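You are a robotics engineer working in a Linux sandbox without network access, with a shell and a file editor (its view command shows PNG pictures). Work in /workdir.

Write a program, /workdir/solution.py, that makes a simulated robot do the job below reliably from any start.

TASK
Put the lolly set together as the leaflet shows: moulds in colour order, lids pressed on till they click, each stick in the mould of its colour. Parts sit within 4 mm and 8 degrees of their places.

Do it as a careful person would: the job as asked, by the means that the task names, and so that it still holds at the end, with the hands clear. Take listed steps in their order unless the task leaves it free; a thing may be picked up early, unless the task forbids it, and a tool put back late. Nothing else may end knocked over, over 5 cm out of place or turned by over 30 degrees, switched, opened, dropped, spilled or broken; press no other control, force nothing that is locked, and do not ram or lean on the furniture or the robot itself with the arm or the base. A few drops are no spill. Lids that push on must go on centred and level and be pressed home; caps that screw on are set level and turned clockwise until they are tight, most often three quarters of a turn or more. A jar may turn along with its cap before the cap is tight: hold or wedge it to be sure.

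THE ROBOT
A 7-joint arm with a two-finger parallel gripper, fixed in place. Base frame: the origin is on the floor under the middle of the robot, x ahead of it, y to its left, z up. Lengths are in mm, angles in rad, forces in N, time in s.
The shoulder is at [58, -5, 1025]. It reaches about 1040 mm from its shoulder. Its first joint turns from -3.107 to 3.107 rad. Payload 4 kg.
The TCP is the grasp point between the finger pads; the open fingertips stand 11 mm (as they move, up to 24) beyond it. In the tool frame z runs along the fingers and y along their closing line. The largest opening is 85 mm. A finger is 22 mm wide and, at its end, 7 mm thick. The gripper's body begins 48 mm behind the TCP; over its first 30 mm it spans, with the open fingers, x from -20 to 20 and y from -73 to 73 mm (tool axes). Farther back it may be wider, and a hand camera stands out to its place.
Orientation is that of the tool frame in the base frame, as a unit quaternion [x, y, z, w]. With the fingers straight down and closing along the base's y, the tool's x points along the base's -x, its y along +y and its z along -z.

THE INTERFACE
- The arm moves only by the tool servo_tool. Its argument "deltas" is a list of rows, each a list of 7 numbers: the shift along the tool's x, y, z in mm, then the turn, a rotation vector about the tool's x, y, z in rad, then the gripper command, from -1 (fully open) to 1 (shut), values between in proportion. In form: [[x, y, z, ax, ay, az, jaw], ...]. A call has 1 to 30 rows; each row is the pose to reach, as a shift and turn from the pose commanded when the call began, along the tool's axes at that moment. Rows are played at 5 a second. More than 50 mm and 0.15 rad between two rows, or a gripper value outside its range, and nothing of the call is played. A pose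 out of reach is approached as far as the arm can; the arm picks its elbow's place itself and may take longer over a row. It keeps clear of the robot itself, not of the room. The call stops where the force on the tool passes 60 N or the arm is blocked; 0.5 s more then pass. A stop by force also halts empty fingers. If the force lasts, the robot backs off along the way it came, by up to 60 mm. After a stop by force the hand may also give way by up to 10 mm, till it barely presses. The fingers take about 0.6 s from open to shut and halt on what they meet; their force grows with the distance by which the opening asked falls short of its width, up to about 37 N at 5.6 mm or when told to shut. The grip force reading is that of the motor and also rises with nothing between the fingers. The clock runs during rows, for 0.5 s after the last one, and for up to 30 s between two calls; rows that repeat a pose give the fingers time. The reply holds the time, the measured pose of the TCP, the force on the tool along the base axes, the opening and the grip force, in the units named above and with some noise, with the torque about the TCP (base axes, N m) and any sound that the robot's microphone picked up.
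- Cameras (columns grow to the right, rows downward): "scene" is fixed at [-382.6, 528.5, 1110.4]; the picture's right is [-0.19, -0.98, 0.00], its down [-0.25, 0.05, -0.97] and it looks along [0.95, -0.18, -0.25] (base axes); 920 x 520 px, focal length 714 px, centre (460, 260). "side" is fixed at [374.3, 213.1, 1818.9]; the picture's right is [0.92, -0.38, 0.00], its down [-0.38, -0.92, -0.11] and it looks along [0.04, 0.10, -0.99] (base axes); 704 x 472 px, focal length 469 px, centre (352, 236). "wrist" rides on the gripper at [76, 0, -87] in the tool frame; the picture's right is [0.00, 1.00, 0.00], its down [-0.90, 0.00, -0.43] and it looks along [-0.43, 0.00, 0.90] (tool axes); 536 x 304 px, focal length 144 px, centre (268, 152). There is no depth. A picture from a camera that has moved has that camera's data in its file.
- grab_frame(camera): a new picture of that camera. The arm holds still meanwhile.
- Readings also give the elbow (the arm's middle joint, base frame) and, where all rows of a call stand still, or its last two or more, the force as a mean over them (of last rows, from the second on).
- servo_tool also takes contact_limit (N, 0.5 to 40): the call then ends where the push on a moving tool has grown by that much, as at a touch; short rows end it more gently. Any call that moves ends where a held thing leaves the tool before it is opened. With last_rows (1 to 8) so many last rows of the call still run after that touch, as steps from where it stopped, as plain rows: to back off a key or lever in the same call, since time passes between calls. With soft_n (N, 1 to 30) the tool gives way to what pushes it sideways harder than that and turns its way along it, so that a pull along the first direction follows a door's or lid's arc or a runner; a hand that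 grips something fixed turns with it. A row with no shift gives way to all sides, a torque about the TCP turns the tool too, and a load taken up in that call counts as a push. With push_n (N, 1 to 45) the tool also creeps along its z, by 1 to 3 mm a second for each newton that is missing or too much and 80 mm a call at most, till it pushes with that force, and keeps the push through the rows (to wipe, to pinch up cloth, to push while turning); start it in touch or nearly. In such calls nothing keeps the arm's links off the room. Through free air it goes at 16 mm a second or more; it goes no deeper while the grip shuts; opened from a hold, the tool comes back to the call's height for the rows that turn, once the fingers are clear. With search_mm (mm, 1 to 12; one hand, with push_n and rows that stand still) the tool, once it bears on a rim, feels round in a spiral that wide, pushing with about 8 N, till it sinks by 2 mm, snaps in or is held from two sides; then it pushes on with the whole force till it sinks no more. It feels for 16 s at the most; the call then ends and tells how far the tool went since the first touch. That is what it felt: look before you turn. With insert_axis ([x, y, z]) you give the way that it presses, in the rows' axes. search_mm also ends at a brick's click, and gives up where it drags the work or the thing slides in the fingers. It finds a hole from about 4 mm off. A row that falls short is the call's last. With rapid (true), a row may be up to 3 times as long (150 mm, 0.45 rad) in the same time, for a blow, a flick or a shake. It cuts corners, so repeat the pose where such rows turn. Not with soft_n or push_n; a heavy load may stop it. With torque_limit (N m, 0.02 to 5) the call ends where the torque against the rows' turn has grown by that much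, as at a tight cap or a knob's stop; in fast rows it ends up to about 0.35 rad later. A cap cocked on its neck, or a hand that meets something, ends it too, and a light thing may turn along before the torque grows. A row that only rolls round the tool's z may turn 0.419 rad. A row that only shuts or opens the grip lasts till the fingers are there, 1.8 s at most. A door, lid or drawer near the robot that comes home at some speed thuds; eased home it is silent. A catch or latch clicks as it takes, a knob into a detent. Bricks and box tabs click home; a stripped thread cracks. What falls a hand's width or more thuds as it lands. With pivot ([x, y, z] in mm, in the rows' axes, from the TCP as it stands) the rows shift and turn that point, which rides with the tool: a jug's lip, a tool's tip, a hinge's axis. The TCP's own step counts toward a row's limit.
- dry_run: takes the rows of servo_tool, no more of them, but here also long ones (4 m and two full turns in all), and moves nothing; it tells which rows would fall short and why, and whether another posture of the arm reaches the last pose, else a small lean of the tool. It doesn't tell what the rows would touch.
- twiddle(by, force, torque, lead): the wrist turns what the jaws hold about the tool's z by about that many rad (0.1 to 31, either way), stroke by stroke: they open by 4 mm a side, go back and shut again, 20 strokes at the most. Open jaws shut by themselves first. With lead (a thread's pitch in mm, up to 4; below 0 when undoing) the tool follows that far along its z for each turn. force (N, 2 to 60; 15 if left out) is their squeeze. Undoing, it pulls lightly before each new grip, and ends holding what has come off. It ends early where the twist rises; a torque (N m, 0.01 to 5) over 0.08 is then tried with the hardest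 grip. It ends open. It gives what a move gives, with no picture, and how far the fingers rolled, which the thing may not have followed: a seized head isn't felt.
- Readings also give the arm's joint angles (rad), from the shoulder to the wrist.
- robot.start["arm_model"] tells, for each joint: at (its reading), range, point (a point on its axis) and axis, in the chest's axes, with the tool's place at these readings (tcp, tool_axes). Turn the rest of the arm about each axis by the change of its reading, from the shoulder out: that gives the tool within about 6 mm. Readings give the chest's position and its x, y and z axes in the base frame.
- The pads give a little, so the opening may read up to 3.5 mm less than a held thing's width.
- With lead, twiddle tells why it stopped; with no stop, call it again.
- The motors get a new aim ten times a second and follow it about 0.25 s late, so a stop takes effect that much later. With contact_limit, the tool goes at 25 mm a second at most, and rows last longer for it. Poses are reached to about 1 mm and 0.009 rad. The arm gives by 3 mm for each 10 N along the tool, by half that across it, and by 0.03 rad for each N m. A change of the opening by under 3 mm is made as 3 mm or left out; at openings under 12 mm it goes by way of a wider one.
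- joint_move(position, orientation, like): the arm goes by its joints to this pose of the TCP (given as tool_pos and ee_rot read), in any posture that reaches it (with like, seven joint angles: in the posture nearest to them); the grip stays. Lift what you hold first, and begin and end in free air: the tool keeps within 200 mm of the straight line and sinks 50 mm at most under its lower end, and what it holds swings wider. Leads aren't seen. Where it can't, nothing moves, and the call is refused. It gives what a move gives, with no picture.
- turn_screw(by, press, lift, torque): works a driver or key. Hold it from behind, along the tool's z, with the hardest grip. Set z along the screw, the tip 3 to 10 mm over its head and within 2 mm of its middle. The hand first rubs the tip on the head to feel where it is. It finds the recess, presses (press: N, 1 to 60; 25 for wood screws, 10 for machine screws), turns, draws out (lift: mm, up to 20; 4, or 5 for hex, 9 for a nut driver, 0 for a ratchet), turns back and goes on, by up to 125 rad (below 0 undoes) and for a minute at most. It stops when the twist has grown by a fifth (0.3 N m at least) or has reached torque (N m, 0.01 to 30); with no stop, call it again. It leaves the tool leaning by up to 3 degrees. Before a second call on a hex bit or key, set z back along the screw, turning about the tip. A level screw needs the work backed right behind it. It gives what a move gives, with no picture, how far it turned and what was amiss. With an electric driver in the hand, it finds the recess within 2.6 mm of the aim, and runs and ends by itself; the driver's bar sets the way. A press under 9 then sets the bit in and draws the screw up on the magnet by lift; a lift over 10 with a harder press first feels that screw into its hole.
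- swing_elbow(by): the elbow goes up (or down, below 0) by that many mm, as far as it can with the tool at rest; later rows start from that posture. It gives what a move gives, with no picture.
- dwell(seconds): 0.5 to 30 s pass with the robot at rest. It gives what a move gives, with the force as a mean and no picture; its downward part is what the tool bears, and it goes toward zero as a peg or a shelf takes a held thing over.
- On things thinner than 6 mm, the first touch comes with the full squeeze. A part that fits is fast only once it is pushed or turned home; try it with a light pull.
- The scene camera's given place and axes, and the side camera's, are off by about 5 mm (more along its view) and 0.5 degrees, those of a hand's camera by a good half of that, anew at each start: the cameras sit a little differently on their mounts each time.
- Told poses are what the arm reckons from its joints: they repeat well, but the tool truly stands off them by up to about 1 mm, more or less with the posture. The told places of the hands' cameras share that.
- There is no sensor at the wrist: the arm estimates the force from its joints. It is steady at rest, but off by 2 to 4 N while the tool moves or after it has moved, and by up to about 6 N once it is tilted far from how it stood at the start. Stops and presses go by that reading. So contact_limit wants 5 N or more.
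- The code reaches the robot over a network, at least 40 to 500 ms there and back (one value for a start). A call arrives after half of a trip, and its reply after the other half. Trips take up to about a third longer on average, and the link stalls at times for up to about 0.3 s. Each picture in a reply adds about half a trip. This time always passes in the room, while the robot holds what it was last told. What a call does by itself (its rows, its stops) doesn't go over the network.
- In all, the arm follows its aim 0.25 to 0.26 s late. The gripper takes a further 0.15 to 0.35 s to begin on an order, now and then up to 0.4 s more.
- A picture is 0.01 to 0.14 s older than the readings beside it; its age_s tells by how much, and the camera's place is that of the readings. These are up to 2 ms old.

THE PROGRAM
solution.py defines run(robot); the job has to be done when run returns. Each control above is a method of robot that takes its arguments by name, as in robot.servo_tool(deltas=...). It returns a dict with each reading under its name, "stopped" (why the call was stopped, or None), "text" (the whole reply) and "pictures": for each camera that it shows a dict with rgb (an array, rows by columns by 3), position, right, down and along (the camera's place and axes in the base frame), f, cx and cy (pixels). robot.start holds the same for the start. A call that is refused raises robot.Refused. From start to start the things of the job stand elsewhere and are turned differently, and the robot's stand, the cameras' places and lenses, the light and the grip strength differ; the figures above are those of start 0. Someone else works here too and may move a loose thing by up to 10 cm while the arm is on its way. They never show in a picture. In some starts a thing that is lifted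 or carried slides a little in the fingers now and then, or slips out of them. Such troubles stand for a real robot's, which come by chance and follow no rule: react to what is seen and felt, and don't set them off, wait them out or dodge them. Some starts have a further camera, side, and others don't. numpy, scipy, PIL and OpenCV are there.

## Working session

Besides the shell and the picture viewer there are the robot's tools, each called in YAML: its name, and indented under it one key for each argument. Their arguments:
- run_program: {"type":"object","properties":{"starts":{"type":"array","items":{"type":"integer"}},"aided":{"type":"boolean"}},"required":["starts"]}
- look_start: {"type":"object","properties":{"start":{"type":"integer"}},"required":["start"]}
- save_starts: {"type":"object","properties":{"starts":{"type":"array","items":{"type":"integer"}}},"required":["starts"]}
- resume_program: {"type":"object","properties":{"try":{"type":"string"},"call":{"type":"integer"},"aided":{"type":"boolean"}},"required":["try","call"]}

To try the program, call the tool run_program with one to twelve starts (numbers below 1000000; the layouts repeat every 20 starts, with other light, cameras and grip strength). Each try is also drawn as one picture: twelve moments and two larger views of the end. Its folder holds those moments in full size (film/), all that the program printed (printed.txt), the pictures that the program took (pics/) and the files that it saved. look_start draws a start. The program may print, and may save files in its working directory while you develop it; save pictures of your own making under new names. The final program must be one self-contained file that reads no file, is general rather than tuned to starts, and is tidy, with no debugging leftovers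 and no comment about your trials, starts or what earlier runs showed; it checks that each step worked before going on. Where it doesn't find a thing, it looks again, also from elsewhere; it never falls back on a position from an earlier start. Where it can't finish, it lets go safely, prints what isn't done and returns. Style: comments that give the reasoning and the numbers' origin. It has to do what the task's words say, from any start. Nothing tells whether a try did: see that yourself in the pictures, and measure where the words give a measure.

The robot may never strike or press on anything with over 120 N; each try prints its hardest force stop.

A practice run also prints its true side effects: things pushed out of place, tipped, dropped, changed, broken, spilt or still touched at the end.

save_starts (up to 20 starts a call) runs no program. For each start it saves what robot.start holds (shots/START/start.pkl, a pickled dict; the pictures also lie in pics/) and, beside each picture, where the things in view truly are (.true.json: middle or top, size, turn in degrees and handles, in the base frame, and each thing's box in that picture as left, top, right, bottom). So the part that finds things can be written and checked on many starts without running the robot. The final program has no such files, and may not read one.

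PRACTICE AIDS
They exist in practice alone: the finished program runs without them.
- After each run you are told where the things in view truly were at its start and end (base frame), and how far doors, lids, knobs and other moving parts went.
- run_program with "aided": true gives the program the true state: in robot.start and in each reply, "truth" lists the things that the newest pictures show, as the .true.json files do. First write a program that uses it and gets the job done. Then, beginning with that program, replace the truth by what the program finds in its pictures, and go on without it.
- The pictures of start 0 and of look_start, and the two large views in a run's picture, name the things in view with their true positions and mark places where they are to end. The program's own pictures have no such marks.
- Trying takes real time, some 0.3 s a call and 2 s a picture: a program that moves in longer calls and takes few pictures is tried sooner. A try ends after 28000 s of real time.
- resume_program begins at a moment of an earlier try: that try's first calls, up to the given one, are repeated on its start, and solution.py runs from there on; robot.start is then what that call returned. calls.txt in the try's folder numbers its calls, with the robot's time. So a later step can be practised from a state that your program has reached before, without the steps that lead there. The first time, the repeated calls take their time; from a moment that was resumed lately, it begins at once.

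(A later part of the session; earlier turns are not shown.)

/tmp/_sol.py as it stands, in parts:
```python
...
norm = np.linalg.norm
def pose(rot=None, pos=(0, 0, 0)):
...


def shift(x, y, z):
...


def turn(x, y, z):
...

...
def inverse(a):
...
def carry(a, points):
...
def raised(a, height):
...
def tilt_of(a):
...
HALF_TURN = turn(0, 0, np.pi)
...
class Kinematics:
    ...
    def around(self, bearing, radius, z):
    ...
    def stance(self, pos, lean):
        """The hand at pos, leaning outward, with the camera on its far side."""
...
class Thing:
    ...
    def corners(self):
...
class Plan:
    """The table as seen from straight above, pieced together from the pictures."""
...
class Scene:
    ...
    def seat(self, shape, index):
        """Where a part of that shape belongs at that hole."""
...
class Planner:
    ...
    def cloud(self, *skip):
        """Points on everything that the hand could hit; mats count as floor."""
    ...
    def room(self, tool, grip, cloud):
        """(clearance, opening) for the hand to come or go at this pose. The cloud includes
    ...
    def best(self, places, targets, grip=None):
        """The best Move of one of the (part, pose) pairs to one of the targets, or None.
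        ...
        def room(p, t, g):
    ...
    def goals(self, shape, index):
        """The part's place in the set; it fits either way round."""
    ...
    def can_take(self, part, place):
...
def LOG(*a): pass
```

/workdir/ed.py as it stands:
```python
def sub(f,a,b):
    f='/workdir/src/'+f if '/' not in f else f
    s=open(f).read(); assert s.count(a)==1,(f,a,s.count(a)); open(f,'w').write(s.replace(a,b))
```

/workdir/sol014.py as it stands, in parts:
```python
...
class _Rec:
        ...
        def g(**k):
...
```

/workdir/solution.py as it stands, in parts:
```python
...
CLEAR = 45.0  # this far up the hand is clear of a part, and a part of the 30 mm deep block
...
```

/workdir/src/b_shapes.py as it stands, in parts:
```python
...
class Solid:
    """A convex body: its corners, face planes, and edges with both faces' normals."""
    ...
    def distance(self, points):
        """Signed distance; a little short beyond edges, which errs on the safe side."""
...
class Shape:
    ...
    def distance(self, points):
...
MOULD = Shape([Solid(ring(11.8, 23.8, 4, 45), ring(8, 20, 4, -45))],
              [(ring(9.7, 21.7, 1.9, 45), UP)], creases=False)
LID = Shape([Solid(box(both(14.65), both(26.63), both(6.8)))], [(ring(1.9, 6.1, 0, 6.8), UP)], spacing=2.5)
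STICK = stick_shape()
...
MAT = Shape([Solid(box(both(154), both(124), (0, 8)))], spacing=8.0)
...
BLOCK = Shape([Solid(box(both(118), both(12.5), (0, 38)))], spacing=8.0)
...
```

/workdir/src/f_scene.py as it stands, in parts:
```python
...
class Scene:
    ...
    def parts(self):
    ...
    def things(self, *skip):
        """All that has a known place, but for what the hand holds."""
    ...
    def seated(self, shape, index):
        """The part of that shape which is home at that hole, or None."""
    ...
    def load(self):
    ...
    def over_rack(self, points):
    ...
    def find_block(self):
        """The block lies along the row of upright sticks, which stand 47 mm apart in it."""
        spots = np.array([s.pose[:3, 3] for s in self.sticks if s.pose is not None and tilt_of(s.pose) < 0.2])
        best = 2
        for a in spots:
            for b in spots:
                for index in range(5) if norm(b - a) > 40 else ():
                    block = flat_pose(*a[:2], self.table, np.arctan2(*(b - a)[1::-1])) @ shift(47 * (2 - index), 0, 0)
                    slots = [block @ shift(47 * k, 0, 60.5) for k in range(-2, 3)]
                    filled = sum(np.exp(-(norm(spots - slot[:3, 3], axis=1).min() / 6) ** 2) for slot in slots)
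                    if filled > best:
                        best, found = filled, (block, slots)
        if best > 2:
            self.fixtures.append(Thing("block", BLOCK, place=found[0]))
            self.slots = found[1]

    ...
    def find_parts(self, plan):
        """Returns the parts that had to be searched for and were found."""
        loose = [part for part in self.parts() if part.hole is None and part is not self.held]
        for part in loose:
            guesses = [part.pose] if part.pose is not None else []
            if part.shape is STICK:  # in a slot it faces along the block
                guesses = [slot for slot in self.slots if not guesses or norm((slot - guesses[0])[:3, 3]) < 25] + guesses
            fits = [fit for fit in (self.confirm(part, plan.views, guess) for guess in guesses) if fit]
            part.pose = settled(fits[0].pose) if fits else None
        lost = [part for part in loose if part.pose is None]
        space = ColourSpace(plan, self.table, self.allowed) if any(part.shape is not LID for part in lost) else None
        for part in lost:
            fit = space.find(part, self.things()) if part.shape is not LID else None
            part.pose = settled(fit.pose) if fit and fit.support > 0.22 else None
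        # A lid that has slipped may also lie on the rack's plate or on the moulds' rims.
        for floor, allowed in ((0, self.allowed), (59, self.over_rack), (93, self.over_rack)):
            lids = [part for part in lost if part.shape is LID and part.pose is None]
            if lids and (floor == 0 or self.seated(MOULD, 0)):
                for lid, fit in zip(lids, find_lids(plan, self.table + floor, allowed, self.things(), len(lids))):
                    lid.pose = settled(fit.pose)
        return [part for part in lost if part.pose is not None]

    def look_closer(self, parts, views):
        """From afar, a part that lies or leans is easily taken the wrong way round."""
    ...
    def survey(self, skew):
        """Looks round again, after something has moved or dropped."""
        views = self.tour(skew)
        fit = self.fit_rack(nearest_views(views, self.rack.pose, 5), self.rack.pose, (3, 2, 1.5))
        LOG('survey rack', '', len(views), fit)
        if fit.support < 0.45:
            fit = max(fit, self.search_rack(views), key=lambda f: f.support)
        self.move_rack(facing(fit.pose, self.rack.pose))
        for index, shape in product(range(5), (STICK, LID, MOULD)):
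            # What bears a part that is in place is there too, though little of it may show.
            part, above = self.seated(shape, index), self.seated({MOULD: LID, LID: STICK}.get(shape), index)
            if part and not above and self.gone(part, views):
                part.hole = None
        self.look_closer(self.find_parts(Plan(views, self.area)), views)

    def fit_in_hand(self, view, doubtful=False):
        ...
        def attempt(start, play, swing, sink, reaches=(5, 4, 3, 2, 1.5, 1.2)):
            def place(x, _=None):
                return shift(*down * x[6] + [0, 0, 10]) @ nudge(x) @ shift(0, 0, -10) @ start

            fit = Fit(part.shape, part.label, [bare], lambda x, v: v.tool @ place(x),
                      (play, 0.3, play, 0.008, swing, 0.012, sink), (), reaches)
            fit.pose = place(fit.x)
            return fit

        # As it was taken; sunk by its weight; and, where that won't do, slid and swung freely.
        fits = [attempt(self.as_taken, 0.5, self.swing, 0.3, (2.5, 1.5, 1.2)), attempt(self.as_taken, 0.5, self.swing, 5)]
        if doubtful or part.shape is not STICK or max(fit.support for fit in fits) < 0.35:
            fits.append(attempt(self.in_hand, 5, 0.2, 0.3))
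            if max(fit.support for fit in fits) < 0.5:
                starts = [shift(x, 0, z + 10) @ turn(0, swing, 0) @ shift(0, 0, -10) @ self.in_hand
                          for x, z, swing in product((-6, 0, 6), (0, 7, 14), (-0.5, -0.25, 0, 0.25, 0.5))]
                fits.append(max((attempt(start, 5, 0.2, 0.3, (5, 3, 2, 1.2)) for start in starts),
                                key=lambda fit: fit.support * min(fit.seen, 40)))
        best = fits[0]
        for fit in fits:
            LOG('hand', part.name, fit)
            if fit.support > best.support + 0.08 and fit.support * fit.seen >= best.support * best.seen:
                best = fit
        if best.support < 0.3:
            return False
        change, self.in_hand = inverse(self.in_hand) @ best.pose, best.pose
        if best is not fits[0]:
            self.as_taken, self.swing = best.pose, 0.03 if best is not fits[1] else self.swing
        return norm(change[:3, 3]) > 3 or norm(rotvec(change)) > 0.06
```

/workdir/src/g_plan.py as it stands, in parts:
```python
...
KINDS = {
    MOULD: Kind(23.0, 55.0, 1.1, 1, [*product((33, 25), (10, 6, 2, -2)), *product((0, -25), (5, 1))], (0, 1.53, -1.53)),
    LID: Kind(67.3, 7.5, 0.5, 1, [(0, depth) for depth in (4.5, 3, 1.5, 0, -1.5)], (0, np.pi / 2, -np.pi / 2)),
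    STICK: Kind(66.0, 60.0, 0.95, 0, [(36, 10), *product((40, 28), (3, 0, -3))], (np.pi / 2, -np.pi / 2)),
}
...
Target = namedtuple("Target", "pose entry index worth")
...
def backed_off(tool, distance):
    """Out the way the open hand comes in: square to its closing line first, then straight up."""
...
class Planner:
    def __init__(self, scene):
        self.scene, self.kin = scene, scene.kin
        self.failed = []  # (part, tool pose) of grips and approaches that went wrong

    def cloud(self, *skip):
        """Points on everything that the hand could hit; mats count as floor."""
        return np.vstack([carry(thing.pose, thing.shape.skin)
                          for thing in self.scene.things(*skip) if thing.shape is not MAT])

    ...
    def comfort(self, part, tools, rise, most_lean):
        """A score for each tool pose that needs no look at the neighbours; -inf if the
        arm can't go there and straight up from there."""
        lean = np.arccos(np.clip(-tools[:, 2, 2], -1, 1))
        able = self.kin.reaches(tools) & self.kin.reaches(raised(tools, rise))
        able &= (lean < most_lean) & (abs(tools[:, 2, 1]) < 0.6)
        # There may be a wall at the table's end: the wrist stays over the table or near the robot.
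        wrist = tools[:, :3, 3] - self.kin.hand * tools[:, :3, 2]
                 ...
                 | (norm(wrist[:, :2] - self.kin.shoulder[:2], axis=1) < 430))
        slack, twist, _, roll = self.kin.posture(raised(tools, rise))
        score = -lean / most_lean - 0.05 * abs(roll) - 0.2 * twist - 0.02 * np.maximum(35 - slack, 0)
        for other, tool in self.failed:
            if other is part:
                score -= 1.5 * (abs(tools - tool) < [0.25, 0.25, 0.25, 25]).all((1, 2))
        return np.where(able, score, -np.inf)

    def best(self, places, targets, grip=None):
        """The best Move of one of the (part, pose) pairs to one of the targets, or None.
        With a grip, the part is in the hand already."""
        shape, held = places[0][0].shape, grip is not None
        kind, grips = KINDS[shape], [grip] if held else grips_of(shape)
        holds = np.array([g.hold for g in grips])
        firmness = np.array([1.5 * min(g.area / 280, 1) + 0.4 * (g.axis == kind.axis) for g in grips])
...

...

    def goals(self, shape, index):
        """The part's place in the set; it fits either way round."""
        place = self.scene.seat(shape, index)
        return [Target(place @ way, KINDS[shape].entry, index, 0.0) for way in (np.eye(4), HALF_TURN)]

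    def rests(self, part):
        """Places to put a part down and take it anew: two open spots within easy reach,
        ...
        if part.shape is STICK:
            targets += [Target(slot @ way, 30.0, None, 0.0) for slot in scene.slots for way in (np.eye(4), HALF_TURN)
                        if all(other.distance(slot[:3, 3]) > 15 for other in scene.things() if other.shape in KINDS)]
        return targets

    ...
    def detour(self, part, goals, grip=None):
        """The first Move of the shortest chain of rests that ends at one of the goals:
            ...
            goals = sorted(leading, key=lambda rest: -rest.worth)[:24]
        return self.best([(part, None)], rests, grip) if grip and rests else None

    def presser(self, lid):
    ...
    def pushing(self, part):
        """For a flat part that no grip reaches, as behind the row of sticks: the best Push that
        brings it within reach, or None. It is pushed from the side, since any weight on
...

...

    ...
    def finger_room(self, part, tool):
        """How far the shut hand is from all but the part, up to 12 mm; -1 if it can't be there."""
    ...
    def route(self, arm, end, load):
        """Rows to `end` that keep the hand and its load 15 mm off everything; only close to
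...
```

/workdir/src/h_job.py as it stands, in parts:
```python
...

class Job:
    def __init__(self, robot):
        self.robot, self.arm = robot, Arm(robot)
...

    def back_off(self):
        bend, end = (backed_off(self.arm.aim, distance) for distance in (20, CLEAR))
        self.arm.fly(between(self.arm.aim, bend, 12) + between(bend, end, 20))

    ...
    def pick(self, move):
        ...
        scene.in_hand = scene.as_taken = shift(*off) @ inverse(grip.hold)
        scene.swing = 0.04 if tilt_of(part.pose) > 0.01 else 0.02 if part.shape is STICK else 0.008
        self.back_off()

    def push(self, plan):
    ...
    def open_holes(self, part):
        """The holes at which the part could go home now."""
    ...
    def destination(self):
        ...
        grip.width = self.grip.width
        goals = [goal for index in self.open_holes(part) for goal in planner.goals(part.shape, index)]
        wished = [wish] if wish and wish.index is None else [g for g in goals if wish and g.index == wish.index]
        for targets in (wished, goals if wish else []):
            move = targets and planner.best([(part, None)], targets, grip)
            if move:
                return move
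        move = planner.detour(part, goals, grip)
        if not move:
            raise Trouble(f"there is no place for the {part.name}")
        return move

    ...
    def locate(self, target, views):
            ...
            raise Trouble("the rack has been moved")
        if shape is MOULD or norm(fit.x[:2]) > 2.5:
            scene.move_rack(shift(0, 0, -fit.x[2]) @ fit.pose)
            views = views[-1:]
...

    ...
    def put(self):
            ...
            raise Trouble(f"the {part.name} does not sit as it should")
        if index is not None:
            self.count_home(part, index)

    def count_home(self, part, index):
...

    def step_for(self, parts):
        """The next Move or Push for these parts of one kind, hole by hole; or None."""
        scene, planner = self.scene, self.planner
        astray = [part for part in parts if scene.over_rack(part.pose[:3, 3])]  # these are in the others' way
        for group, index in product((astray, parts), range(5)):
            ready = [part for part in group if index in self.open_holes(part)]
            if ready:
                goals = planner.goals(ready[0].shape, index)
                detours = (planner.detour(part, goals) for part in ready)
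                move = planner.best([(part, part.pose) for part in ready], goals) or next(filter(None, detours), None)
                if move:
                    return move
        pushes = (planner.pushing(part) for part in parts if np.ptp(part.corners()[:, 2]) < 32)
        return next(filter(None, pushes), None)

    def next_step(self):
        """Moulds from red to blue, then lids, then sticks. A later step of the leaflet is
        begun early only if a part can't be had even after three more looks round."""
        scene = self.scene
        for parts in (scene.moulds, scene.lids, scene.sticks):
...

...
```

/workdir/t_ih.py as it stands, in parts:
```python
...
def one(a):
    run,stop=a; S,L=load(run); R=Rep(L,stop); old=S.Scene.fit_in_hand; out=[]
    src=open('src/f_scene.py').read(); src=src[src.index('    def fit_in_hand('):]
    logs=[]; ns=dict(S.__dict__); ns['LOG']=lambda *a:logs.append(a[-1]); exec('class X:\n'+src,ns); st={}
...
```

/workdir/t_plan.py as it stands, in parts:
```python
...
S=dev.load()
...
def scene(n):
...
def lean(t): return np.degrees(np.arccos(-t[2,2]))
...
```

```bash
cd /workdir && cat > t_rm.py <<'E'
import itertools
from t_plan import *
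def one(n):
    sc=scene(n); P=S.Planner(sc)
    for k,m in enumerate(sc.moulds): m.pose=sc.seat(S.MOULD,k); m.hole=k
    hard=[]
    for k in range(5):
        m=P.best([(p,p.pose) for p in sc.lids if p.hole is None],P.goals(S.LID,k))
        if m: m.part.pose=m.target.pose; m.part.hole=k
    lid=[p for p in sc.lids if p.hole is None][0]; out=f'{n}: lid {lid.pose[:3,3].round()} '
    st=sorted(sc.sticks,key=lambda s:S.norm((s.pose-lid.pose)[:3,3])); out+=' '.join(f'{s.name[:3]}:{S.norm((s.pose-lid.pose)[:2,3]):.0f}' for s in st); poses={s:s.pose for s in st}
    for c in (1,2,3,4):
        for sub in itertools.combinations(st[:4],c):
            for s in st: s.pose=None if s in sub else poses[s]
            m=P.best([(lid,lid.pose)],P.goals(S.LID,4)); d=''
            if not m: m=P.can_take(lid,lid.pose); d='(detour)'
            if m:
                t=lid.pose@m.grip.hold; out+=f"\n   {'+'.join(s.name[:3] for s in sub)} score {m.score:.2f} {'xy'[m.grip.axis]} lean {lean(t):.0f} area {m.grip.area} gap {P.room(t,m.grip,P.cloud(lid))[0]:.1f} {d}"
        if c>=2 and out.count('\n')>2: break
    return out
if __name__=='__main__':
    from multiprocessing import Pool
    for o in Pool(2).imap(one,[0,4,8,10,13,14,19]): print(o,flush=True)
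E
time python t_rm.py
```

```text
0: lid [721. 346. 754.] yel:67 red:87 blu:123 gre:166 ora:208
   yel score 3.69 y lean 16 area 176.0 gap 5.4 
   yel+red score 4.66 y lean 9 area 176.0 gap 8.0 
   yel+blu score 3.69 y lean 16 area 176.0 gap 5.4 
   yel+gre score 3.69 y lean 16 area 176.0 gap 5.4 
4: lid [864.  31. 756.] ora:50 gre:54 blu:88 red:131 yel:176
   ora+gre+blu score 3.69 y lean 24 area 188.0 gap 8.0 
   ora+gre+blu+red score 3.69 y lean 24 area 188.0 gap 8.0 
8: lid [838.  63. 756.] ora:50 gre:57 blu:93 red:135 yel:180
   ora+gre score 2.92 y lean 16 area 208.0 gap 4.3 
   ora+gre+blu score 4.02 y lean 16 area 208.0 gap 8.0 
   ora+gre+red score 2.92 y lean 16 area 208.0 gap 4.3 
10: lid [774. 113. 757.] ora:39 gre:62 blu:104 red:149 yel:195
   ora score 2.94 y lean 4 area 120.0 gap 2.6 
   ora+gre score 5.21 y lean 4 area 240.0 gap 8.0 
   ora+blu score 2.94 y lean 4 area 120.0 gap 2.6 
   ora+red score 2.94 y lean 4 area 120.0 gap 2.6 
13: lid [822. 175. 752.] ora:47 gre:91 blu:139 red:186 yel:233
   ora+gre score 1.23 y lean 26 area 156.0 gap 3.6 (detour)
   ora+gre+blu score 1.23 y lean 26 area 156.0 gap 3.6 (detour)
   ora+gre+red score 1.23 y lean 26 area 156.0 gap 3.6 (detour)
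14: lid [798. 107. 756.] blu:56 gre:59 red:84 ora:91 yel:125
   blu score 2.11 x lean 16 area 212.0 gap 5.4 
   blu+gre score 2.11 x lean 16 area 212.0 gap 5.4 
   blu+red score 2.11 x lean 16 area 212.0 gap 5.4 
   blu+ora score 2.11 x lean 16 area 212.0 gap 5.4 
19: lid [856. 125. 755.] ora:56 gre:76 blu:114 red:156 yel:201
   ora+gre score 4.19 y lean 24 area 188.0 gap 8.0 
   ora+gre+blu score 4.19 y lean 24 area 188.0 gap 8.0 
   ora+gre+red score 4.19 y lean 24 area 188.0 gap 8.0 
real	0m7.114s
user	0m12.227s
sys	0m0.156s
```

```bash
cd /workdir && awk '$1>=343 && $1<=356' runs/015_start0/log.txt | cut -c1-170; python cl.py 015_start0 340 358 "orange lolly stick" | cut -c1-200; awk '$1>356 && $1<=470' runs/015_start0/log.txt | grep -E "orange|trouble|rack|thud" | cut -c1-150 | head -40
```

```text
345 hand orange stick sup 0.33 seen 25 x [-0.    0.    0.01 -0.    0.01 -0.    0.  ]
345 hand orange stick sup 0.37 seen 25 x [ 0.05 -0.01  0.06 -0.    0.01 -0.    0.47]
345 hand orange stick sup 0.34 seen 25 x [-0.26  0.01 -0.09 -0.    0.01 -0.    0.  ]
345 hand orange stick sup 0.31 seen 34 x [-0.62 -0.01 -0.38 -0.   -0.11 -0.    0.  ]
345 rack  1 sup 0.60 seen 33 x [-2.18  1.94 -1.53  0.    0.    0.   -0.   -0.    0.   -0.  ]
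345 base lid 1 sup 0.43 seen 13 x [-0.9  -1.92  0.01  0.   -0.    0.01]
347 insert orange stick (0, 0.8) 18.6 [-1.5  0.8 -0.9] 46.0
350 hand orange stick sup 0.42 seen 25 x [ 0.05  0.02  0.05 -0.    0.01 -0.    0.  ]
350 hand orange stick sup 0.43 seen 25 x [ 0.05  0.04  0.04 -0.    0.01 -0.   -0.47]
350 hand orange stick sup 0.41 seen 25 x [ 0.6   0.02 -0.76 -0.    0.02 -0.   -0.  ]
350 hand orange stick sup 0.34 seen 34 x [-0.38  0.02 -0.75 -0.   -0.1  -0.   -0.  ]
350 rack  1 sup 0.74 seen 23 x [ 0.83 -1.99  1.24  0.01 -0.   -0.    0.    0.   -0.    0.  ]
350 base lid 1 sup 0.01 seen 7 x [-0.  0.  0. -0. -0.  0.]
352 insert orange stick (0, -0.8) -0.7 [2.  1.  2.6] 45.0
353   reply None ['heard: thud']
355 confirm orange stick 1 sup 0.00 seen 22 x [ 0.15 -0.54  0.01  0.   -0.    0.  ]
355 trouble the orange stick does not sit as it should
340 grab_     
341 servo 2  [497.  523.2 957.6] z[0.63, -0.32, -0.7] w12 F[-2.  2. -1.]  
342 servo 14 6 [499.8 521.6 909.6] z[0.64, -0.33, -0.69] w12 F[-1.  2. -2.] stopped in row 12: the force on the tool chan 
      ('orange lolly stick', (522, 510, 871), -117, 23)
343 servo 5  [499.1 522.3 965.7] z[0.65, -0.33, -0.69] w12 F[-2.  1.  0.]  
344 servo 3  [496.6 523.9 965.2] z[0.64, -0.33, -0.7] w12 F[-1.  1.  0.]  
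345 grab_     
346 servo 3  [497.4 524.2 958.5] z[0.64, -0.31, -0.7] w12 F[-2.  1. -0.]  
      ('orange lolly stick', (520, 513, 919), -116, 22)
347 servo 14 6 [498.6 523.5 909.9] z[0.64, -0.32, -0.7] w12 F[-2.  1. -1.] stopped in row 12: the force on the tool chan 
      ('orange lolly stick', (521, 512, 871), -116, 22)
348 servo 5  [497.7 524.3 965.8] z[0.64, -0.32, -0.7] w12 F[-1.  2. -1.]  
      ('orange lolly stick', (520, 513, 927), -116, 22)
349 servo 3  [498.9 525.2 965.4] z[0.64, -0.33, -0.7] w12 F[-1.  2. -1.]  
350 grab_     
351 servo 3  [500.6 523.3 957.2] z[0.64, -0.31, -0.7] w12 F[-1.  2. -1.]  
      ('orange lolly stick', (523, 512, 918), -116, 22)
352 servo 14 6 [502.5 521.4 890.7] z[0.64, -0.32, -0.7] w12 F[2. 1. 3.]  
      ('orange lolly stick', (525, 510, 852), -116, 22)
353 servo 1  [502.8 521.4 890.2] z[0.64, -0.32, -0.69] w29 F[-1.  2.  0.]  
      ('orange lolly stick', (605, 469, 758), -117, 97)
354 servo 5  [500.1 522.8 934.7] z[0.64, -0.31, -0.7] w29 F[-2.  2. -3.]  
      ('orange lolly stick', (605, 469, 750), -117, 90)
355 grab_     
356 dwell   [500.  522.8 934.5] z[0.64, -0.31, -0.7] w29 F[-2.  2. -3.]  
357 servo 2  [500.4 522.4 955. ] z[0.64, -0.31, -0.7] w29 F[-3.  2. -1.]  
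358 servo 2  [ 500.   522.5 1018.8] z[0.64, -0.31, -0.7] w29 F[-1.  2. -2.]  
376 survey rack  8 sup 0.42 seen 553 x [ 1.38 -1.06 -0.68  0.01  0.    0.    0.   -0.    0.   -0.  ]
376 confirm orange stick 8 sup 0.07 seen 95 x [ 0.01 -0.53  0.07  0.   -0.    0.  ]
386 rack  1 sup 0.71 seen 124 x [-0.73 -0.16  0.95  0.    0.   -0.    0.    0.    0.    0.  ]
402 rack  1 sup 0.58 seen 77 x [-2.53 -0.21 -1.9   0.01  0.    0.   -0.   -0.    0.    0.  ]
417 rack  1 sup 0.64 seen 81 x [ 2.6  -0.43  0.51 -0.01 -0.   -0.    0.    0.   -0.   -0.  ]
423 trouble the orange stick can't be found
444 survey rack  8 sup 0.43 seen 609 x [-0.4   0.43 -0.13  0.   -0.    0.    0.    0.    0.    0.  ]
444 confirm orange stick 8 sup 0.01 seen 111 x [-0.1   0.09 -0.06 -0.   -0.   -0.  ]
444 confirm orange stick 8 sup 0.00 seen 120 x [ 0.04 -0.01  0.02 -0.    0.   -0.  ]
444 confirm orange stick 8 sup 0.01 seen 134 x [ 0.7   0.96 -0.17 -0.    0.    0.  ]
444 confirm orange stick 8 sup 0.01 seen 123 x [-0.09  0.66  0.2  -0.01 -0.    0.  ]
444 confirm orange stick 8 sup 0.01 seen 161 x [ 0.75  0.2  -0.06 -0.    0.01  0.  ]
454 confirm orange stick 12 sup 0.01 seen 111 x [-0.1   0.09 -0.06 -0.   -0.   -0.  ]
454 confirm orange stick 12 sup 0.00 seen 120 x [ 0.04 -0.01  0.02 -0.    0.   -0.  ]
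454 confirm orange stick 12 sup 0.01 seen 134 x [ 0.7   0.96 -0.17 -0.    0.    0.  ]
454 confirm orange stick 12 sup 0.02 seen 108 x [-0.13  0.67  0.2  -0.   -0.    0.  ]
454 confirm orange stick 12 sup 0.03 seen 102 x [ 0.75  0.67 -0.   -0.01  0.01  0.  ]
457 confirm orange stick 1 sup 0.68 seen 58 x [-0.37 -2.2  -0.4  -0.03  0.01  0.  ]
460 pushed orange stick [-19.6 -40.5   0. ] [-0.  -0.1 -0.4] [-0.6  0.9  1.4]
462 after push orange stick 1 sup 0.57 seen 57 x [-1.49  0.78  0.01 -0.01  0.01 -0.1 ]
466 gone rack 1 sup 0.10 seen 170 x [-0.72 -0.13  0.96  0.01  0.01 -0.01]
466 trouble the rack has been moved
```

```bash
cd /workdir && awk '$1>=213 && $1<=343' runs/015_start0/log.txt | grep -E "orange stick|trouble|thud|insert" | cut -c1-130 | awk '!($2=="hand" && c[$1]++>1)' | head -50; python cl.py 015_start0 200 335 "orange lolly stick" | grep -B1 "orange" | grep -v "^--" | cut -c1-110 | paste - - | awk '{$1=$1};1' | head -30
```

```text
220 gone orange stick 1 sup 0.00 seen 0 x [0. 0. 0. 0. 0. 0.]
220 trouble the yellow stick has been moved
241 confirm orange stick 8 sup 0.34 seen 53 x [-1.09 -1.29 -0.07  0.   -0.    0.  ]
241 confirm orange stick 8 sup 0.35 seen 53 x [-0.56 -1.16  0.05  0.    0.   -0.  ]
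275 confirm orange stick 20 sup 0.11 seen 156 x [ 0.75  1.61 -0.08 -0.01  0.01  0.  ]
275 confirm orange stick 20 sup 0.05 seen 72 x [-0.91  1.37 -0.54 -0.01 -0.01  0.  ]
275 confirm orange stick 20 sup 0.00 seen 76 x [-0.45 -0.47  0.01  0.   -0.    0.  ]
275 confirm orange stick 20 sup 0.04 seen 123 x [-0.58  0.22 -0.27 -0.   -0.   -0.  ]
275 confirm orange stick 20 sup 0.03 seen 120 x [ 1.67 -0.01 -0.15  0.    0.01  0.  ]
291 insert lid (0, 0) 1.3 [-1.  -0.4  6.5] 4.0
299 gone orange stick 1 sup 0.79 seen 48 x [ 0.36 -0.75 -1.08 -0.02 -0.01  0.01]
308 insert red stick (0, 0) 0.2 [-0.5 -0.3  4.6] 16.0
315 confirm orange stick 1 sup 0.55 seen 23 x [-0.9   0.41 -0.04 -0.   -0.    0.  ]
323 hand orange stick sup 0.32 seen 30 x [-0.12 -0.18 -0.07 -0.   -0.   -0.   -0.01]
323 hand orange stick sup 0.33 seen 29 x [-0.09 -0.21 -0.05 -0.   -0.   -0.   -1.1 ]
325 hand orange stick sup 0.34 seen 25 x [ 0.09 -0.06  0.09 -0.    0.01  0.   -0.  ]
325 hand orange stick sup 0.35 seen 25 x [ 0.08 -0.04  0.08 -0.    0.01  0.   -0.18]
327 insert orange stick (0, 0) 21.2 [-1.   1.8 -1.1] 46.0
330 hand orange stick sup 0.39 seen 25 x [ 0.12 -0.    0.1  -0.    0.01  0.   -0.01]
330 hand orange stick sup 0.40 seen 25 x [ 0.08  0.    0.07 -0.    0.01  0.   -0.7 ]
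332 insert orange stick (0, 0) 23.3 [-1.4  1.8 -0.3] 45.0
335 hand orange stick sup 0.41 seen 25 x [ 0.22  0.01  0.16 -0.    0.01  0.   -0.01]
335 hand orange stick sup 0.41 seen 25 x [ 0.1   0.01  0.09 -0.    0.01  0.   -1.08]
337 insert orange stick (0.7, 0) 22.3 [-0.7  2.2 -2.2] 45.0
340 hand orange stick sup 0.32 seen 25 x [ 0.08  0.04  0.06 -0.    0.01  0.   -0.  ]
340 hand orange stick sup 0.35 seen 25 x [ 0.08  0.02  0.06 -0.    0.01  0.   -1.14]
342 insert orange stick (-0.7, 0) 18.3 [-1.3  2.3 -2.3] 46.0
213 servo 7 7 [717. 344. 776.6] z[0.29, -0.0, -0.96] w0 F[ 4. -0. 2.] ('orange lolly stick', (806, 165, 800), -43, 1)
320 servo 5 [800. 159. 891.9] z[0.27, 0.3, -0.91] w12 F[0. 0. 1.] ('orange lolly stick', (806, 165, 846), -42, 1)
321 servo 30 [497.1 524. 959.7] z[0.36, -0.19, -0.91] w12 F[-1. 1. -1.] ('orange lolly stick', (505, 520, 914), -118, 0)
324 servo 6 [496.2 524.1 964.9] z[0.64, -0.33, -0.69] w12 F[-1. 2. -2.] ('orange lolly stick', (518, 512, 926), -118, 22)
326 servo 2 [496.4 524.5 957.5] z[0.63, -0.33, -0.7] w12 F[-1. 2. -1.] ('orange lolly stick', (518, 513, 918), -118, 22)
327 servo 14 6 [499.5 522.6 912.5] z[0.64, -0.34, -0.69] w12 F[-1. 2. -1.] stopped in row 11: the force on th ('orange lolly stick', (522, 510, 874), -118, 22)
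328 servo 5 [499.1 523.1 966. ] z[0.64, -0.34, -0.69] w12 F[-1. 2. -1.] ('orange lolly stick', (521, 511, 927), -118, 23)
331 servo 3 [494.5 525.6 957.1] z[0.63, -0.33, -0.7] w12 F[ 0. 2. -1.] ('orange lolly stick', (516, 514, 918), -118, 21)
332 servo 14 6 [497.6 522.7 914.6] z[0.64, -0.34, -0.69] w12 F[-1. 2. -0.] stopped in row 11: the force on th ('orange lolly stick', (520, 511, 876), -118, 22)
```

```bash
cd /workdir && grep "^323 " runs/015_start0/log.txt | cut -c1-120; echo; cat runs/015_start{0,10,4,19}/log.txt runs/014_start{17,19}/log.txt runs/013*/log.txt | python -c "
import sys,re,numpy as np
rows=[];base=[];sv=[]
for l in sys.stdin:
    m=re.match(r'\d+ (rack|base \w+( mould)?|survey rack) +(\d+) sup ([\d.]+) seen (\d+) x \[(.*)\]',l)
    if m:
        x=np.array(m[6].split(),float); r=(float(m[4]),int(m[5]),np.hypot(*x[:2]),x[2])
        (rows if m[1]=='rack' else sv if m[1][0]=='s' else base).append((m[1].split()[-1],)+r)
for nm,R in (('rack',rows),('base mould',[b for b in base if b[0]=='mould']),('base lid',[b for b in base if b[0]=='lid']),('survey',sv)):
    A=np.array([r[1:] for r in R])
    for lo,hi in ((0,30),(30,60),(60,100),(100,150),(150,9999)):
        B=A[(A[:,1]>=lo)&(A[:,1]<hi)]
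        if len(B): print(nm,lo,hi,'n',len(B),'sup',np.percentile(B[:,0],(0,10,50)).round(2),'xy',np.percentile(B[:,2],(50,90,100)).round(1))
"; cat runs/015_start{0,10,4,19}/log.txt runs/014_start{17,19}/log.txt runs/013*/log.txt | grep -E "confirm [a-z]+ stick" | awk '$7>0.2{n[$3]++; s[$3]=s[$3]" "$7} END{for(k in s) print k, s[k]}' | python -c "
import sys,numpy as np
for l in sys.stdin:
    a=l.split(); print(a[0],len(a)-1,np.percentile(np.array(a[1:],float),(0,5,25,50)).round(2))"
```

```text
323 hand orange stick sup 0.32 seen 30 x [-0.12 -0.18 -0.07 -0.   -0.   -0.   -0.01]
323 hand orange stick sup 0.33 seen 29 x [-0.09 -0.21 -0.05 -0.   -0.   -0.   -1.1 ]
323 hand orange stick sup 0.32 seen 30 x [-1.04 -0.15  0.45 -0.    0.01 -0.    0.  ]
323 hand orange stick sup 0.50 seen 26 x [-2.14  0.09 -3.56 -0.    0.11  0.   -0.01]

rack 0 30 n 1 sup [0.74 0.74 0.74] xy [2.2 2.2 2.2]
rack 30 60 n 12 sup [0.47 0.48 0.59] xy [1.1 2.5 2.9]
rack 60 100 n 54 sup [0.45 0.54 0.64] xy [0.5 1.1 2.6]
rack 100 150 n 57 sup [0.52 0.58 0.68] xy [0.4 1.1 1.8]
rack 150 9999 n 5 sup [0.4  0.46 0.58] xy [0.4 1.  1.3]
base mould 30 60 n 1 sup [0.78 0.78 0.78] xy [0.2 0.2 0.2]
base mould 60 100 n 7 sup [0.49 0.56 0.7 ] xy [0.9 1.6 2.4]
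base mould 100 150 n 36 sup [0.37 0.45 0.64] xy [0.4 1.  1.4]
base lid 0 30 n 6 sup [0.01 0.22 0.82] xy [1.6 2.6 2.7]
base lid 30 60 n 37 sup [0.65 0.75 0.83] xy [0.6 1.7 2.3]
base lid 60 100 n 2 sup [0.69 0.71 0.77] xy [1.6 1.9 2. ]
survey 150 9999 n 147 sup [0.35 0.42 0.45] xy [0.4 2.2 3.1]
orange 337 [0.29 0.53 0.63 0.68]
red 322 [0.25 0.58 0.67 0.7 ]
yellow 285 [0.26 0.33 0.59 0.65]
blue 340 [0.33 0.52 0.6  0.63]
green 338 [0.27 0.59 0.63 0.69]
```

```bash
cd /workdir && python - <<'E'
from ed import sub
f='f_scene.py'
sub(f,'''        # As it was taken; sunk by its weight; and, where that won't do, slid and swung freely.
        fits = [attempt(self.as_taken, 0.5, self.swing, 0.3, (2.5, 1.5, 1.2)), attempt(self.as_taken, 0.5, self.swing, 5)]
        if doubtful or part.shape is not STICK or max(fit.support for fit in fits) < 0.35:
            fits.append(attempt(self.in_hand, 5, 0.2, 0.3))
            if max(fit.support for fit in fits) < 0.5:
                starts = [shift(x, 0, z + 10) @ turn(0, swing, 0) @ shift(0, 0, -10) @ self.in_hand
                          for x, z, swing in product((-6, 0, 6), (0, 7, 14), (-0.5, -0.25, 0, 0.25, 0.5))]
                fits.append(max((attempt(start, 5, 0.2, 0.3, (5, 3, 2, 1.2)) for start in starts),
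                                key=lambda fit: fit.support * min(fit.seen, 40)))
        best = fits[0]
        for fit in fits:
            LOG('hand', part.name, fit)
            if fit.support > best.support + 0.08 and fit.support * fit.seen >= best.support * best.seen:
                best = fit
        if best.support < 0.3:
            return False
        change, self.in_hand = inverse(self.in_hand) @ best.pose, best.pose
        if best is not fits[0]:
            self.as_taken, self.swing = best.pose, 0.03 if best is not fits[1] else self.swing
''','''        def better(old, new, margin):
            LOG('hand', part.name, old, '|', new)
            wins = new.support > max(old.support + margin, 0.4) and new.support * new.seen >= old.support * old.seen
            return new if wins else old

        steady = attempt(self.as_taken, 0.5, self.swing, 0.3, (2.5, 1.5, 1.2))
        best = sunk = better(steady, attempt(self.as_taken, 0.5, self.swing, 5), 0.07)
        # A stick shows little but its thin blade, which looks much the same at any swing.
        if part.shape is not STICK or doubtful or best.support < 0.15:
            margin = 0.2 if part.shape is STICK else 0.07
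            best = better(best, attempt(self.in_hand, 5, 0.2, 0.3), margin)
            if best.support < 0.4:
                for x, z, swing in product((0, -6, 6), (0, 7, 14), (0, -0.25, 0.25, -0.5, 0.5)):
                    start = shift(x, 0, z + 10) @ turn(0, swing, 0) @ shift(0, 0, -10) @ self.in_hand
                    best = better(best, attempt(start, 5, 0.2, 0.3, (5, 3, 2, 1.2)), margin)
        if best.support < 0.25:
            return False
        change, self.in_hand = inverse(self.in_hand) @ best.pose, best.pose
        if best is not steady:
            self.as_taken, self.swing = best.pose, self.swing if best is sunk else 0.03
''')
sub(f,"        if fit.support < 0.45:\n            fit = max(fit, self.search_rack","        if fit.support < 0.35:\n            fit = max(fit, self.search_rack")
sub(f,'''        spots = np.array([s.pose[:3, 3] for s in self.sticks if s.pose is not None and tilt_of(s.pose) < 0.2])
''','''        spots = np.array([stick.pose[:3, 3] for stick in self.things() if stick.shape is STICK
                          and tilt_of(stick.pose) < 0.2 and not self.over_rack(stick.pose[:3, 3])])
''')
sub(f,'''            self.fixtures.append(Thing("block", BLOCK, place=found[0]))
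''','''            self.fixtures = [thing for thing in self.fixtures if thing.shape is not BLOCK]
            self.fixtures.append(Thing("block", BLOCK, place=found[0]))
''')
sub(f,'''        self.look_closer(self.find_parts(Plan(views, self.area)), views)
''','''        found = self.find_parts(Plan(views, self.area))
        self.look_closer([part for part in found if part.shape is LID or tilt_of(part.pose) > 0.1], views)
        self.find_block()
''')
sub(f,'''            if part.shape is STICK:  # in a slot it faces along the block
                guesses = [slot for slot in self.slots if not guesses or norm((slot - guesses[0])[:3, 3]) < 25] + guesses
''','''            if part.shape is STICK:  # it may stand in a slot of the block or of a lid
                slots = self.slots + [self.seat(STICK, lid.hole) for lid in self.lids if lid.hole is not None]
                guesses = [slot for slot in slots if not guesses or norm((slot - guesses[0])[:3, 3]) < 25] + guesses
''')

f='g_plan.py'
sub(f,'''        self.failed = []  # (part, tool pose) of grips and approaches that went wrong
''','''        self.failed = []  # (part, tool pose) of grips and approaches that went wrong
        self.aside = []  # parts that are thought away, to see whether moving them would help
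''')
sub(f,"for thing in self.scene.things(*skip) if thing.shape is not MAT])","for thing in self.scene.things(*skip, *self.aside) if thing.shape is not MAT])")
sub(f,'''        score = -lean / most_lean - 0.05 * abs(roll) - 0.2 * twist - 0.02 * np.maximum(35 - slack, 0)
        for other, tool in self.failed:
            if other is part:
                score -= 1.5 * (abs(tools - tool) < [0.25, 0.25, 0.25, 25]).all((1, 2))
        return np.where(able, score, -np.inf)
''','''        score = -lean / most_lean - 0.05 * abs(roll) - 0.2 * twist - 0.02 * np.maximum(35 - slack, 0)
        # What has gone wrong once is avoided, and what has gone wrong twice is given up.
        failures = sum((abs(tools - tool) < [0.25, 0.25, 0.25, 25]).all((1, 2))
                       for other, tool in self.failed if other is part)
        return np.where(able & (failures < 2), score - 1.5 * failures, -np.inf)
''')
sub(f,'''        With a grip, the part is in the hand already."""
''','''        With a grip, the part is in the hand already."""
        if not targets:
            return None
''')
sub(f,'''    def goals(self, shape, index):
        """The part's place in the set; it fits either way round."""
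        place = self.scene.seat(shape, index)
        return [Target(place @ way, KINDS[shape].entry, index, 0.0) for way in (np.eye(4), HALF_TURN)]
''','''    def vacant(self, part, place):
        return all(other.distance(place[:3, 3]) > 12 for other in self.scene.things(part) if other.shape is part.shape)

    def goals(self, part, index, worth=0.0):
        """The part's place at that hole, if no other is there; it fits either way round."""
        place = self.scene.seat(part.shape, index)
        return [Target(place @ way, KINDS[part.shape].entry, index, worth)
                for way in (np.eye(4), HALF_TURN) if self.vacant(part, place)]

    def parking(self, stick):
        """A stick can wait upright in any finished lid but its own, which is the leaflet's
        last step. Best is one away from the open moulds, whose own stick is not parked too."""
        scene, targets = self.scene, []
        for index, owner in enumerate(scene.sticks):
            if owner is not stick and scene.seated(LID, index):
                crowded = any(not scene.seated(LID, k) for k in (index - 1, index + 1) if 0 <= k < 5)
                parked = owner.pose is not None and scene.over_rack(owner.pose[:3, 3])
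                targets += self.goals(stick, index, -0.5 * crowded - 1.0 * parked)
        return targets
''')
sub(f,'''            targets += [Target(slot @ way, 30.0, None, 0.0) for slot in scene.slots for way in (np.eye(4), HALF_TURN)
                        if all(other.distance(slot[:3, 3]) > 15 for other in scene.things() if other.shape in KINDS)]
''','''            targets += [Target(slot @ way, 30.0, None, 0.0) for slot in scene.slots for way in (np.eye(4), HALF_TURN)
                        if all(other.distance(slot[:3, 3]) > 15 for other in scene.things() if other.shape in KINDS)]
''')
sub(f,'''        return self.best([(part, None)], rests, grip) if grip and rests else None
''','''        return self.best([(part, None)], rests, grip) if grip else None

    def clearing(self, part, urgent):
        """For a part that is hemmed in, as behind the row of sticks: a Move that takes its
        nearest neighbour away, if that makes for a clearly better grip. Unless it is
        urgent, only sticks are moved, and only to where they can stay upright."""
        def apart(thing):
            return norm((thing.pose - part.pose)[:2, 3])

        near = sorted((other for other in self.scene.things(part) if other.shape in KINDS and other.hole is None
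                       and apart(other) < 140 and (urgent or other.shape is STICK)), key=apart)
        now = self.can_take(part, part.pose)
        self.aside = near
        freed = self.can_take(part, part.pose)
        self.aside = []
        if not freed or (now and freed.score < now.score + (0.5 if urgent else 1.6)):
            return None
        for other in near:
            for targets in (self.parking(other) if other.shape is STICK else [], self.rests(other) if urgent else []):
                move = self.best([(other, other.pose)], [target for target in targets if apart(target) > 140])
                if move:
                    return move
        return None
''')
sub(f,'"""For a flat part that no grip reaches, as behind the row of sticks: the best Push that','"""For a flat part that no grip reaches, as beside the rack: the best Push that')

f='h_job.py'
sub(f,'''        goals = [goal for index in self.open_holes(part) for goal in planner.goals(part.shape, index)]
        wished = [wish] if wish and wish.index is None else [g for g in goals if wish and g.index == wish.index]
        for targets in (wished, goals if wish else []):
            move = targets and planner.best([(part, None)], targets, grip)
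            if move:
                return move
        move = planner.detour(part, goals, grip)
        if not move:
''','''        goals = [goal for index in self.open_holes(part) for goal in planner.goals(part, index)]
        move = None
        if wish:
            wished = [wish] if wish.index is None else planner.goals(part, wish.index)
            move = planner.best([(part, None)], wished, grip) or planner.best([(part, None)], goals, grip)
        move = move or planner.detour(part, goals, grip)
        if not move:
''')
sub(f,"        if shape is MOULD or norm(fit.x[:2]) > 2.5:\n","        if fit.seen > 60 and (shape is MOULD or norm(fit.x[:2]) > 3):\n")
sub(f,'''        if index is not None:
            self.count_home(part, index)
''','''        if index in self.open_holes(part):
            self.count_home(part, index)
''')
s=open('src/h_job.py').read()
i,j=s.index('    def step_for(self'),s.index('    def next_step(')
s=s[:i]+'''    def step_for(self, parts):
        """The next Move or Push for these parts of one kind, hole by hole; or None."""
        scene, planner = self.scene, self.planner
        astray = [part for part in parts if scene.over_rack(part.pose[:3, 3])]  # these are in the others' way
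        for group, index in product((astray, parts), range(5)):
            ready = [part for part in group if index in self.open_holes(part)]
            goals = planner.goals(ready[0], index) if ready else []
            if goals:
                move = (planner.best([(part, part.pose) for part in ready], goals)
                        or any_of(planner.detour(part, goals) for part in ready))
                if move:
                    # Free and firm grips score above 4.5. Sticks need not make way for one another.
                    cramped = move.score < 4.5 and move.part.shape is not STICK
                    return (cramped and planner.clearing(move.part, urgent=False)) or move
        return (any_of(planner.best([(part, part.pose)], planner.rests(part)) for part in astray)
                or any_of(planner.clearing(part, urgent=True) for part in parts)
                or any_of(planner.pushing(part) for part in parts if np.ptp(part.corners()[:, 2]) < 32))

'''+s[j:]
s=s.replace('''class Job:
''','''def any_of(steps):
    return next(filter(None, steps), None)


class Job:
''')
open('src/h_job.py','w').write(s)
E
cat > t_plan.py <<'E'
import sys,time,numpy as np,dev,pickle
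S=dev.load()
class FakeRobot: pass
def scene(n):
    d=pickle.load(open(f'scenes/{n}.pkl','rb'))
    R=FakeRobot(); R.start=d['start']; J=S.Job(R); sc=J.scene
    for t,(n_,p) in zip([sc.rack]+sc.parts(),d['things']): t.pose=p
    sc.fixtures=[S.Thing(n_,getattr(S,n_.upper()),place=p) for n_,p in d['fixtures']]
    sc.slots,sc.table,sc.rim,sc.bearing=d['slots'],d['table'],d['rim'],d['bearing']
    return J
def lean(t): return np.degrees(np.arccos(-t[2,2]))
def play(J,steps=30):
    sc,P,arm=J.scene,J.planner,J.arm; out=''; worst=0
    arm.aim=sc.kin.stance(sc.kin.around(sc.bearing,450,1020),0.3)
    for _ in range(steps):
        t0=time.process_time()
        try: m=J.next_step()
        except S.Trouble as e: out+=f' <{e}>'; break
        worst=max(worst,time.process_time()-t0)
        if not m: break
        if isinstance(m,S.Push):
            out+=' PUSH%.0f(l%.0f g%.1f)'%(S.norm(m.stroke),lean(m.start),P.finger_room(m.part,m.start)); m.part.pose=S.shift(*m.stroke)@m.part.pose; continue
        a=m.part.pose@m.grip.hold; b=m.target.pose@m.grip.hold; s=''; arm.width=m.opening; gap=P.room(a,m.grip,P.cloud(m.part))[0]
        try:
            P.route(arm,S.backed_off(a,45),[]); arm.aim=S.backed_off(a,45); arm.width=m.grip.width; sc.held=m.part
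            P.route(arm,S.raised(b,m.target.entry+S.HOVER),[S.Solid(S.carry(S.inverse(m.grip.hold),q.corners)) for q in m.part.shape.solids])
        except S.Trouble: s='NOWAY'
        sc.held=None; m.part.pose=m.target.pose.copy(); arm.aim=S.backed_off(b,45); home=m.target.index in J.open_holes(m.part)
        if home: m.part.hole=m.target.index
        d=f"{m.part.name.split()[-1][0].upper()}{m.part.label if m.part.label<5 else ''}{'xy'[m.grip.axis]}{lean(a):.0f}>{lean(b):.0f}"
        if not home: out+=f" [{d} to {m.target.index} t{np.degrees(S.tilt_of(m.target.pose)):.0f} s{m.score:.1f} g{gap:.0f}{s}]"
        elif m.score<4.3 or s: out+=f" {d}(s{m.score:.1f} g{gap:.0f} a{m.grip.area:.0f}){s}"
        else: out+='.'
    return out+f' left {sum(p.hole is None for p in sc.parts())} worst {worst:.0f}s'
def one(n): return f'{n}:'+play(scene(n))
if __name__=='__main__':
    from multiprocessing import Pool
    for o in Pool(2).imap(one,[int(a) for a in sys.argv[1:]] or range(20)): print(o,flush=True)
E
time timeout 570 python t_plan.py
```

```text
multiprocessing.pool.RemoteTraceback: 
"""
Traceback (most recent call last):
  File "/workdir/t_plan.py", line 35, in one
    def one(n): return f'{n}:'+play(scene(n))
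                                    ~~~~~^^^
  File "/workdir/t_plan.py", line 6, in scene
    R=FakeRobot(); R.start=d['start']; J=S.Job(R); sc=J.scene
                                         ~~~~~^^^
  File "/tmp/_sol.py", line 1695, in __init__
    self.scene = Scene(robot, self.arm)
                 ~~~~~^^^^^^^^^^^^^^^^^
  File "/tmp/_sol.py", line 949, in __init__
    picture = robot.start["pictures"]["wrist"]
              ~~~~~~~~~~~^^^^^^^^^^^^
KeyError: 'pictures'
"""

The above exception was the direct cause of the following exception:

Traceback (most recent call last):
  File "/workdir/t_plan.py", line 38, in <module>
    for o in Pool(2).imap(one,[int(a) for a in sys.argv[1:]] or range(20)): print(o,flush=True)
             ~~~~~~~~~~~~^^^^^^^^^^^^^^^^^^^^^^^^^^^^^^^^^^^^^^^^^^^^^^^^^
KeyError: 'pictures'

real	0m1.021s
user	0m1.056s
sys	0m0.097s
```

```bash
cd /workdir && sed -i "s|R.start=d\['start'\]; J=|R.start={**pickle.load(open('shots/0/start.pkl','rb')),**d['start']}; J=|" t_plan.py && time timeout 570 python t_plan.py
```

```text
0:......... [S2x4>4 to 1 t0 s5.2 g8] Ly16>16(s3.7 g5 a176)..... left 0 worst 0s
1:........ Lx9>9(s3.7 g8 a208) Lx4>4(s3.4 g8 a172)..... left 0 worst 1s
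2:......... Lx9>9(s3.8 g8 a208)..... left 0 worst 0s
3:............... left 0 worst 0s
4:......... [S1x33>33 to 0 t0 s4.6 g8] [S3x16>16 to 2 t0 s4.9 g8] [S4x9>9 to 1 t0 s4.4 g8] Ly24>24(s3.7 g8 a188)..... left 0 worst 0s
5:........ Lx3>9(s3.9 g8 a232) Lx9>9(s3.5 g7 a236)..... left 0 worst 1s
6:.. [M2y10>2 to None t88 s5.1 g8] [M2y43>45 to None t0 s4.6 g6]............. left 0 worst 5s
7:.. [M2y29>58 to None t0 s3.4 g5]............. left 0 worst 1s
8:......... [S1x16>16 to 2 t0 s5.1 g8] [S3x9>9 to 0 t0 s5.4 g8] Ly16>16(s2.9 g4 a208)..... left 0 worst 0s
9:........ Lx4>4(s3.6 g8 a240) Lx4>4(s3.2 g6 a200)..... left 0 worst 1s
10:.. [M2y3>2 to None t88 s5.3 g8] [M2y30>58 to None t0 s4.6 g8]....... [S1x4>4 to 0 t0 s5.6 g8] [S3x0>0 to 2 t0 s5.8 g8]...... left 0 worst 6s
11:............... left 0 worst 0s
12:......... [S1x0>0 to 0 t0 s5.8 g8]...... left 0 worst 0s
13:......... [S1x16>16 to 2 t0 s5.2 g8] [S3x9>9 to 0 t0 s5.5 g8] PUSH45(l24 g12.0) [Ly14>33 to None t0 s4.2 g8]...... left 0 worst 7s
14:........ Ly4>24(s4.1 g8 a220) [S4x4>4 to 2 t0 s5.7 g8] [S3x9>9 to 1 t0 s5.3 g8] [S0x0>0 to 3 t0 s4.3 g8]...... left 0 worst 1s
15:......... Lx2>16(s3.6 g8 a208)..... left 0 worst 0s
16:.. [M2y3>2 to None t88 s5.9 g8] [M2y43>45 to None t0 s5.3 g8]............. left 0 worst 6s
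17:.. [M2y19>18 to None t88 s5.9 g8] [M2y2>2 to None t88 s3.5 g8] M2y55>33(s2.8 g8 a304)...... Ly35>24(s3.9 g8 a188)..... left 0 worst 6s
18:......... Lx11>9(s3.9 g8 a232)..... left 0 worst 0s
19:.. [M2y3>2 to None t88 s5.8 g8] [M2y43>45 to None t0 s5.2 g8]..... Ly4>4(s4.1 g5 a144). [S1x16>16 to 2 t0 s5.0 g8] [S3x9>9 to 0 t0 s5.2 g8] Ly24>24(s4.2 g8 a188)..... left 0 worst 5s
real	1m24.147s
user	2m38.821s
sys	0m0.379s
```

```bash
cd /workdir && python - <<'E'
from ed import sub
f='h_job.py'
sub(f,'''    def back_off(self):
        bend, end = (backed_off(self.arm.aim, distance) for distance in (20, CLEAR))
''','''    def back_off(self, height=CLEAR):
        bend, end = (backed_off(self.arm.aim, distance) for distance in (20, height))
''')
sub(f,'''0.02 if part.shape is STICK else 0.008
        self.back_off()
''','''0.02 if part.shape is STICK else 0.008
        self.back_off(CLEAR + 25 * scene.over_rack(part.pose[:3, 3]))  # there it is up to 60 mm deep
''')
E
cat src/*.py dev_tail.py > solution.py; python -c "import solution"
cat > res.py <<'E'
"""res.py RUNPREFIX: short digest of each try's log"""
import sys,glob,re,pickle
for d in sorted(glob.glob(f'runs/{sys.argv[1]}*')):
    try: T=open(d+'/log.txt').read().splitlines()
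    except OSError: continue
    ins=[l for l in T if ' insert ' in l]; bad=[l for l in ins if '(0, 0)' not in l or float(l.split(') ')[1].split()[0])>3.5]
    print(d[5:],'inserts',len(ins),'snaps',sum('snap' in l and 'reply' in l for l in T),'elbow',sum(' elbow ' in l for l in T),'presses',' '.join(l.split()[2] for l in T if l.split()[1:2]==['press']))
    for l in T:
        if l in bad or re.search('trouble|unflip|pushed|thud|Error|left the',l): print('   ',l[:130])
E
```

```text
(no output)
```

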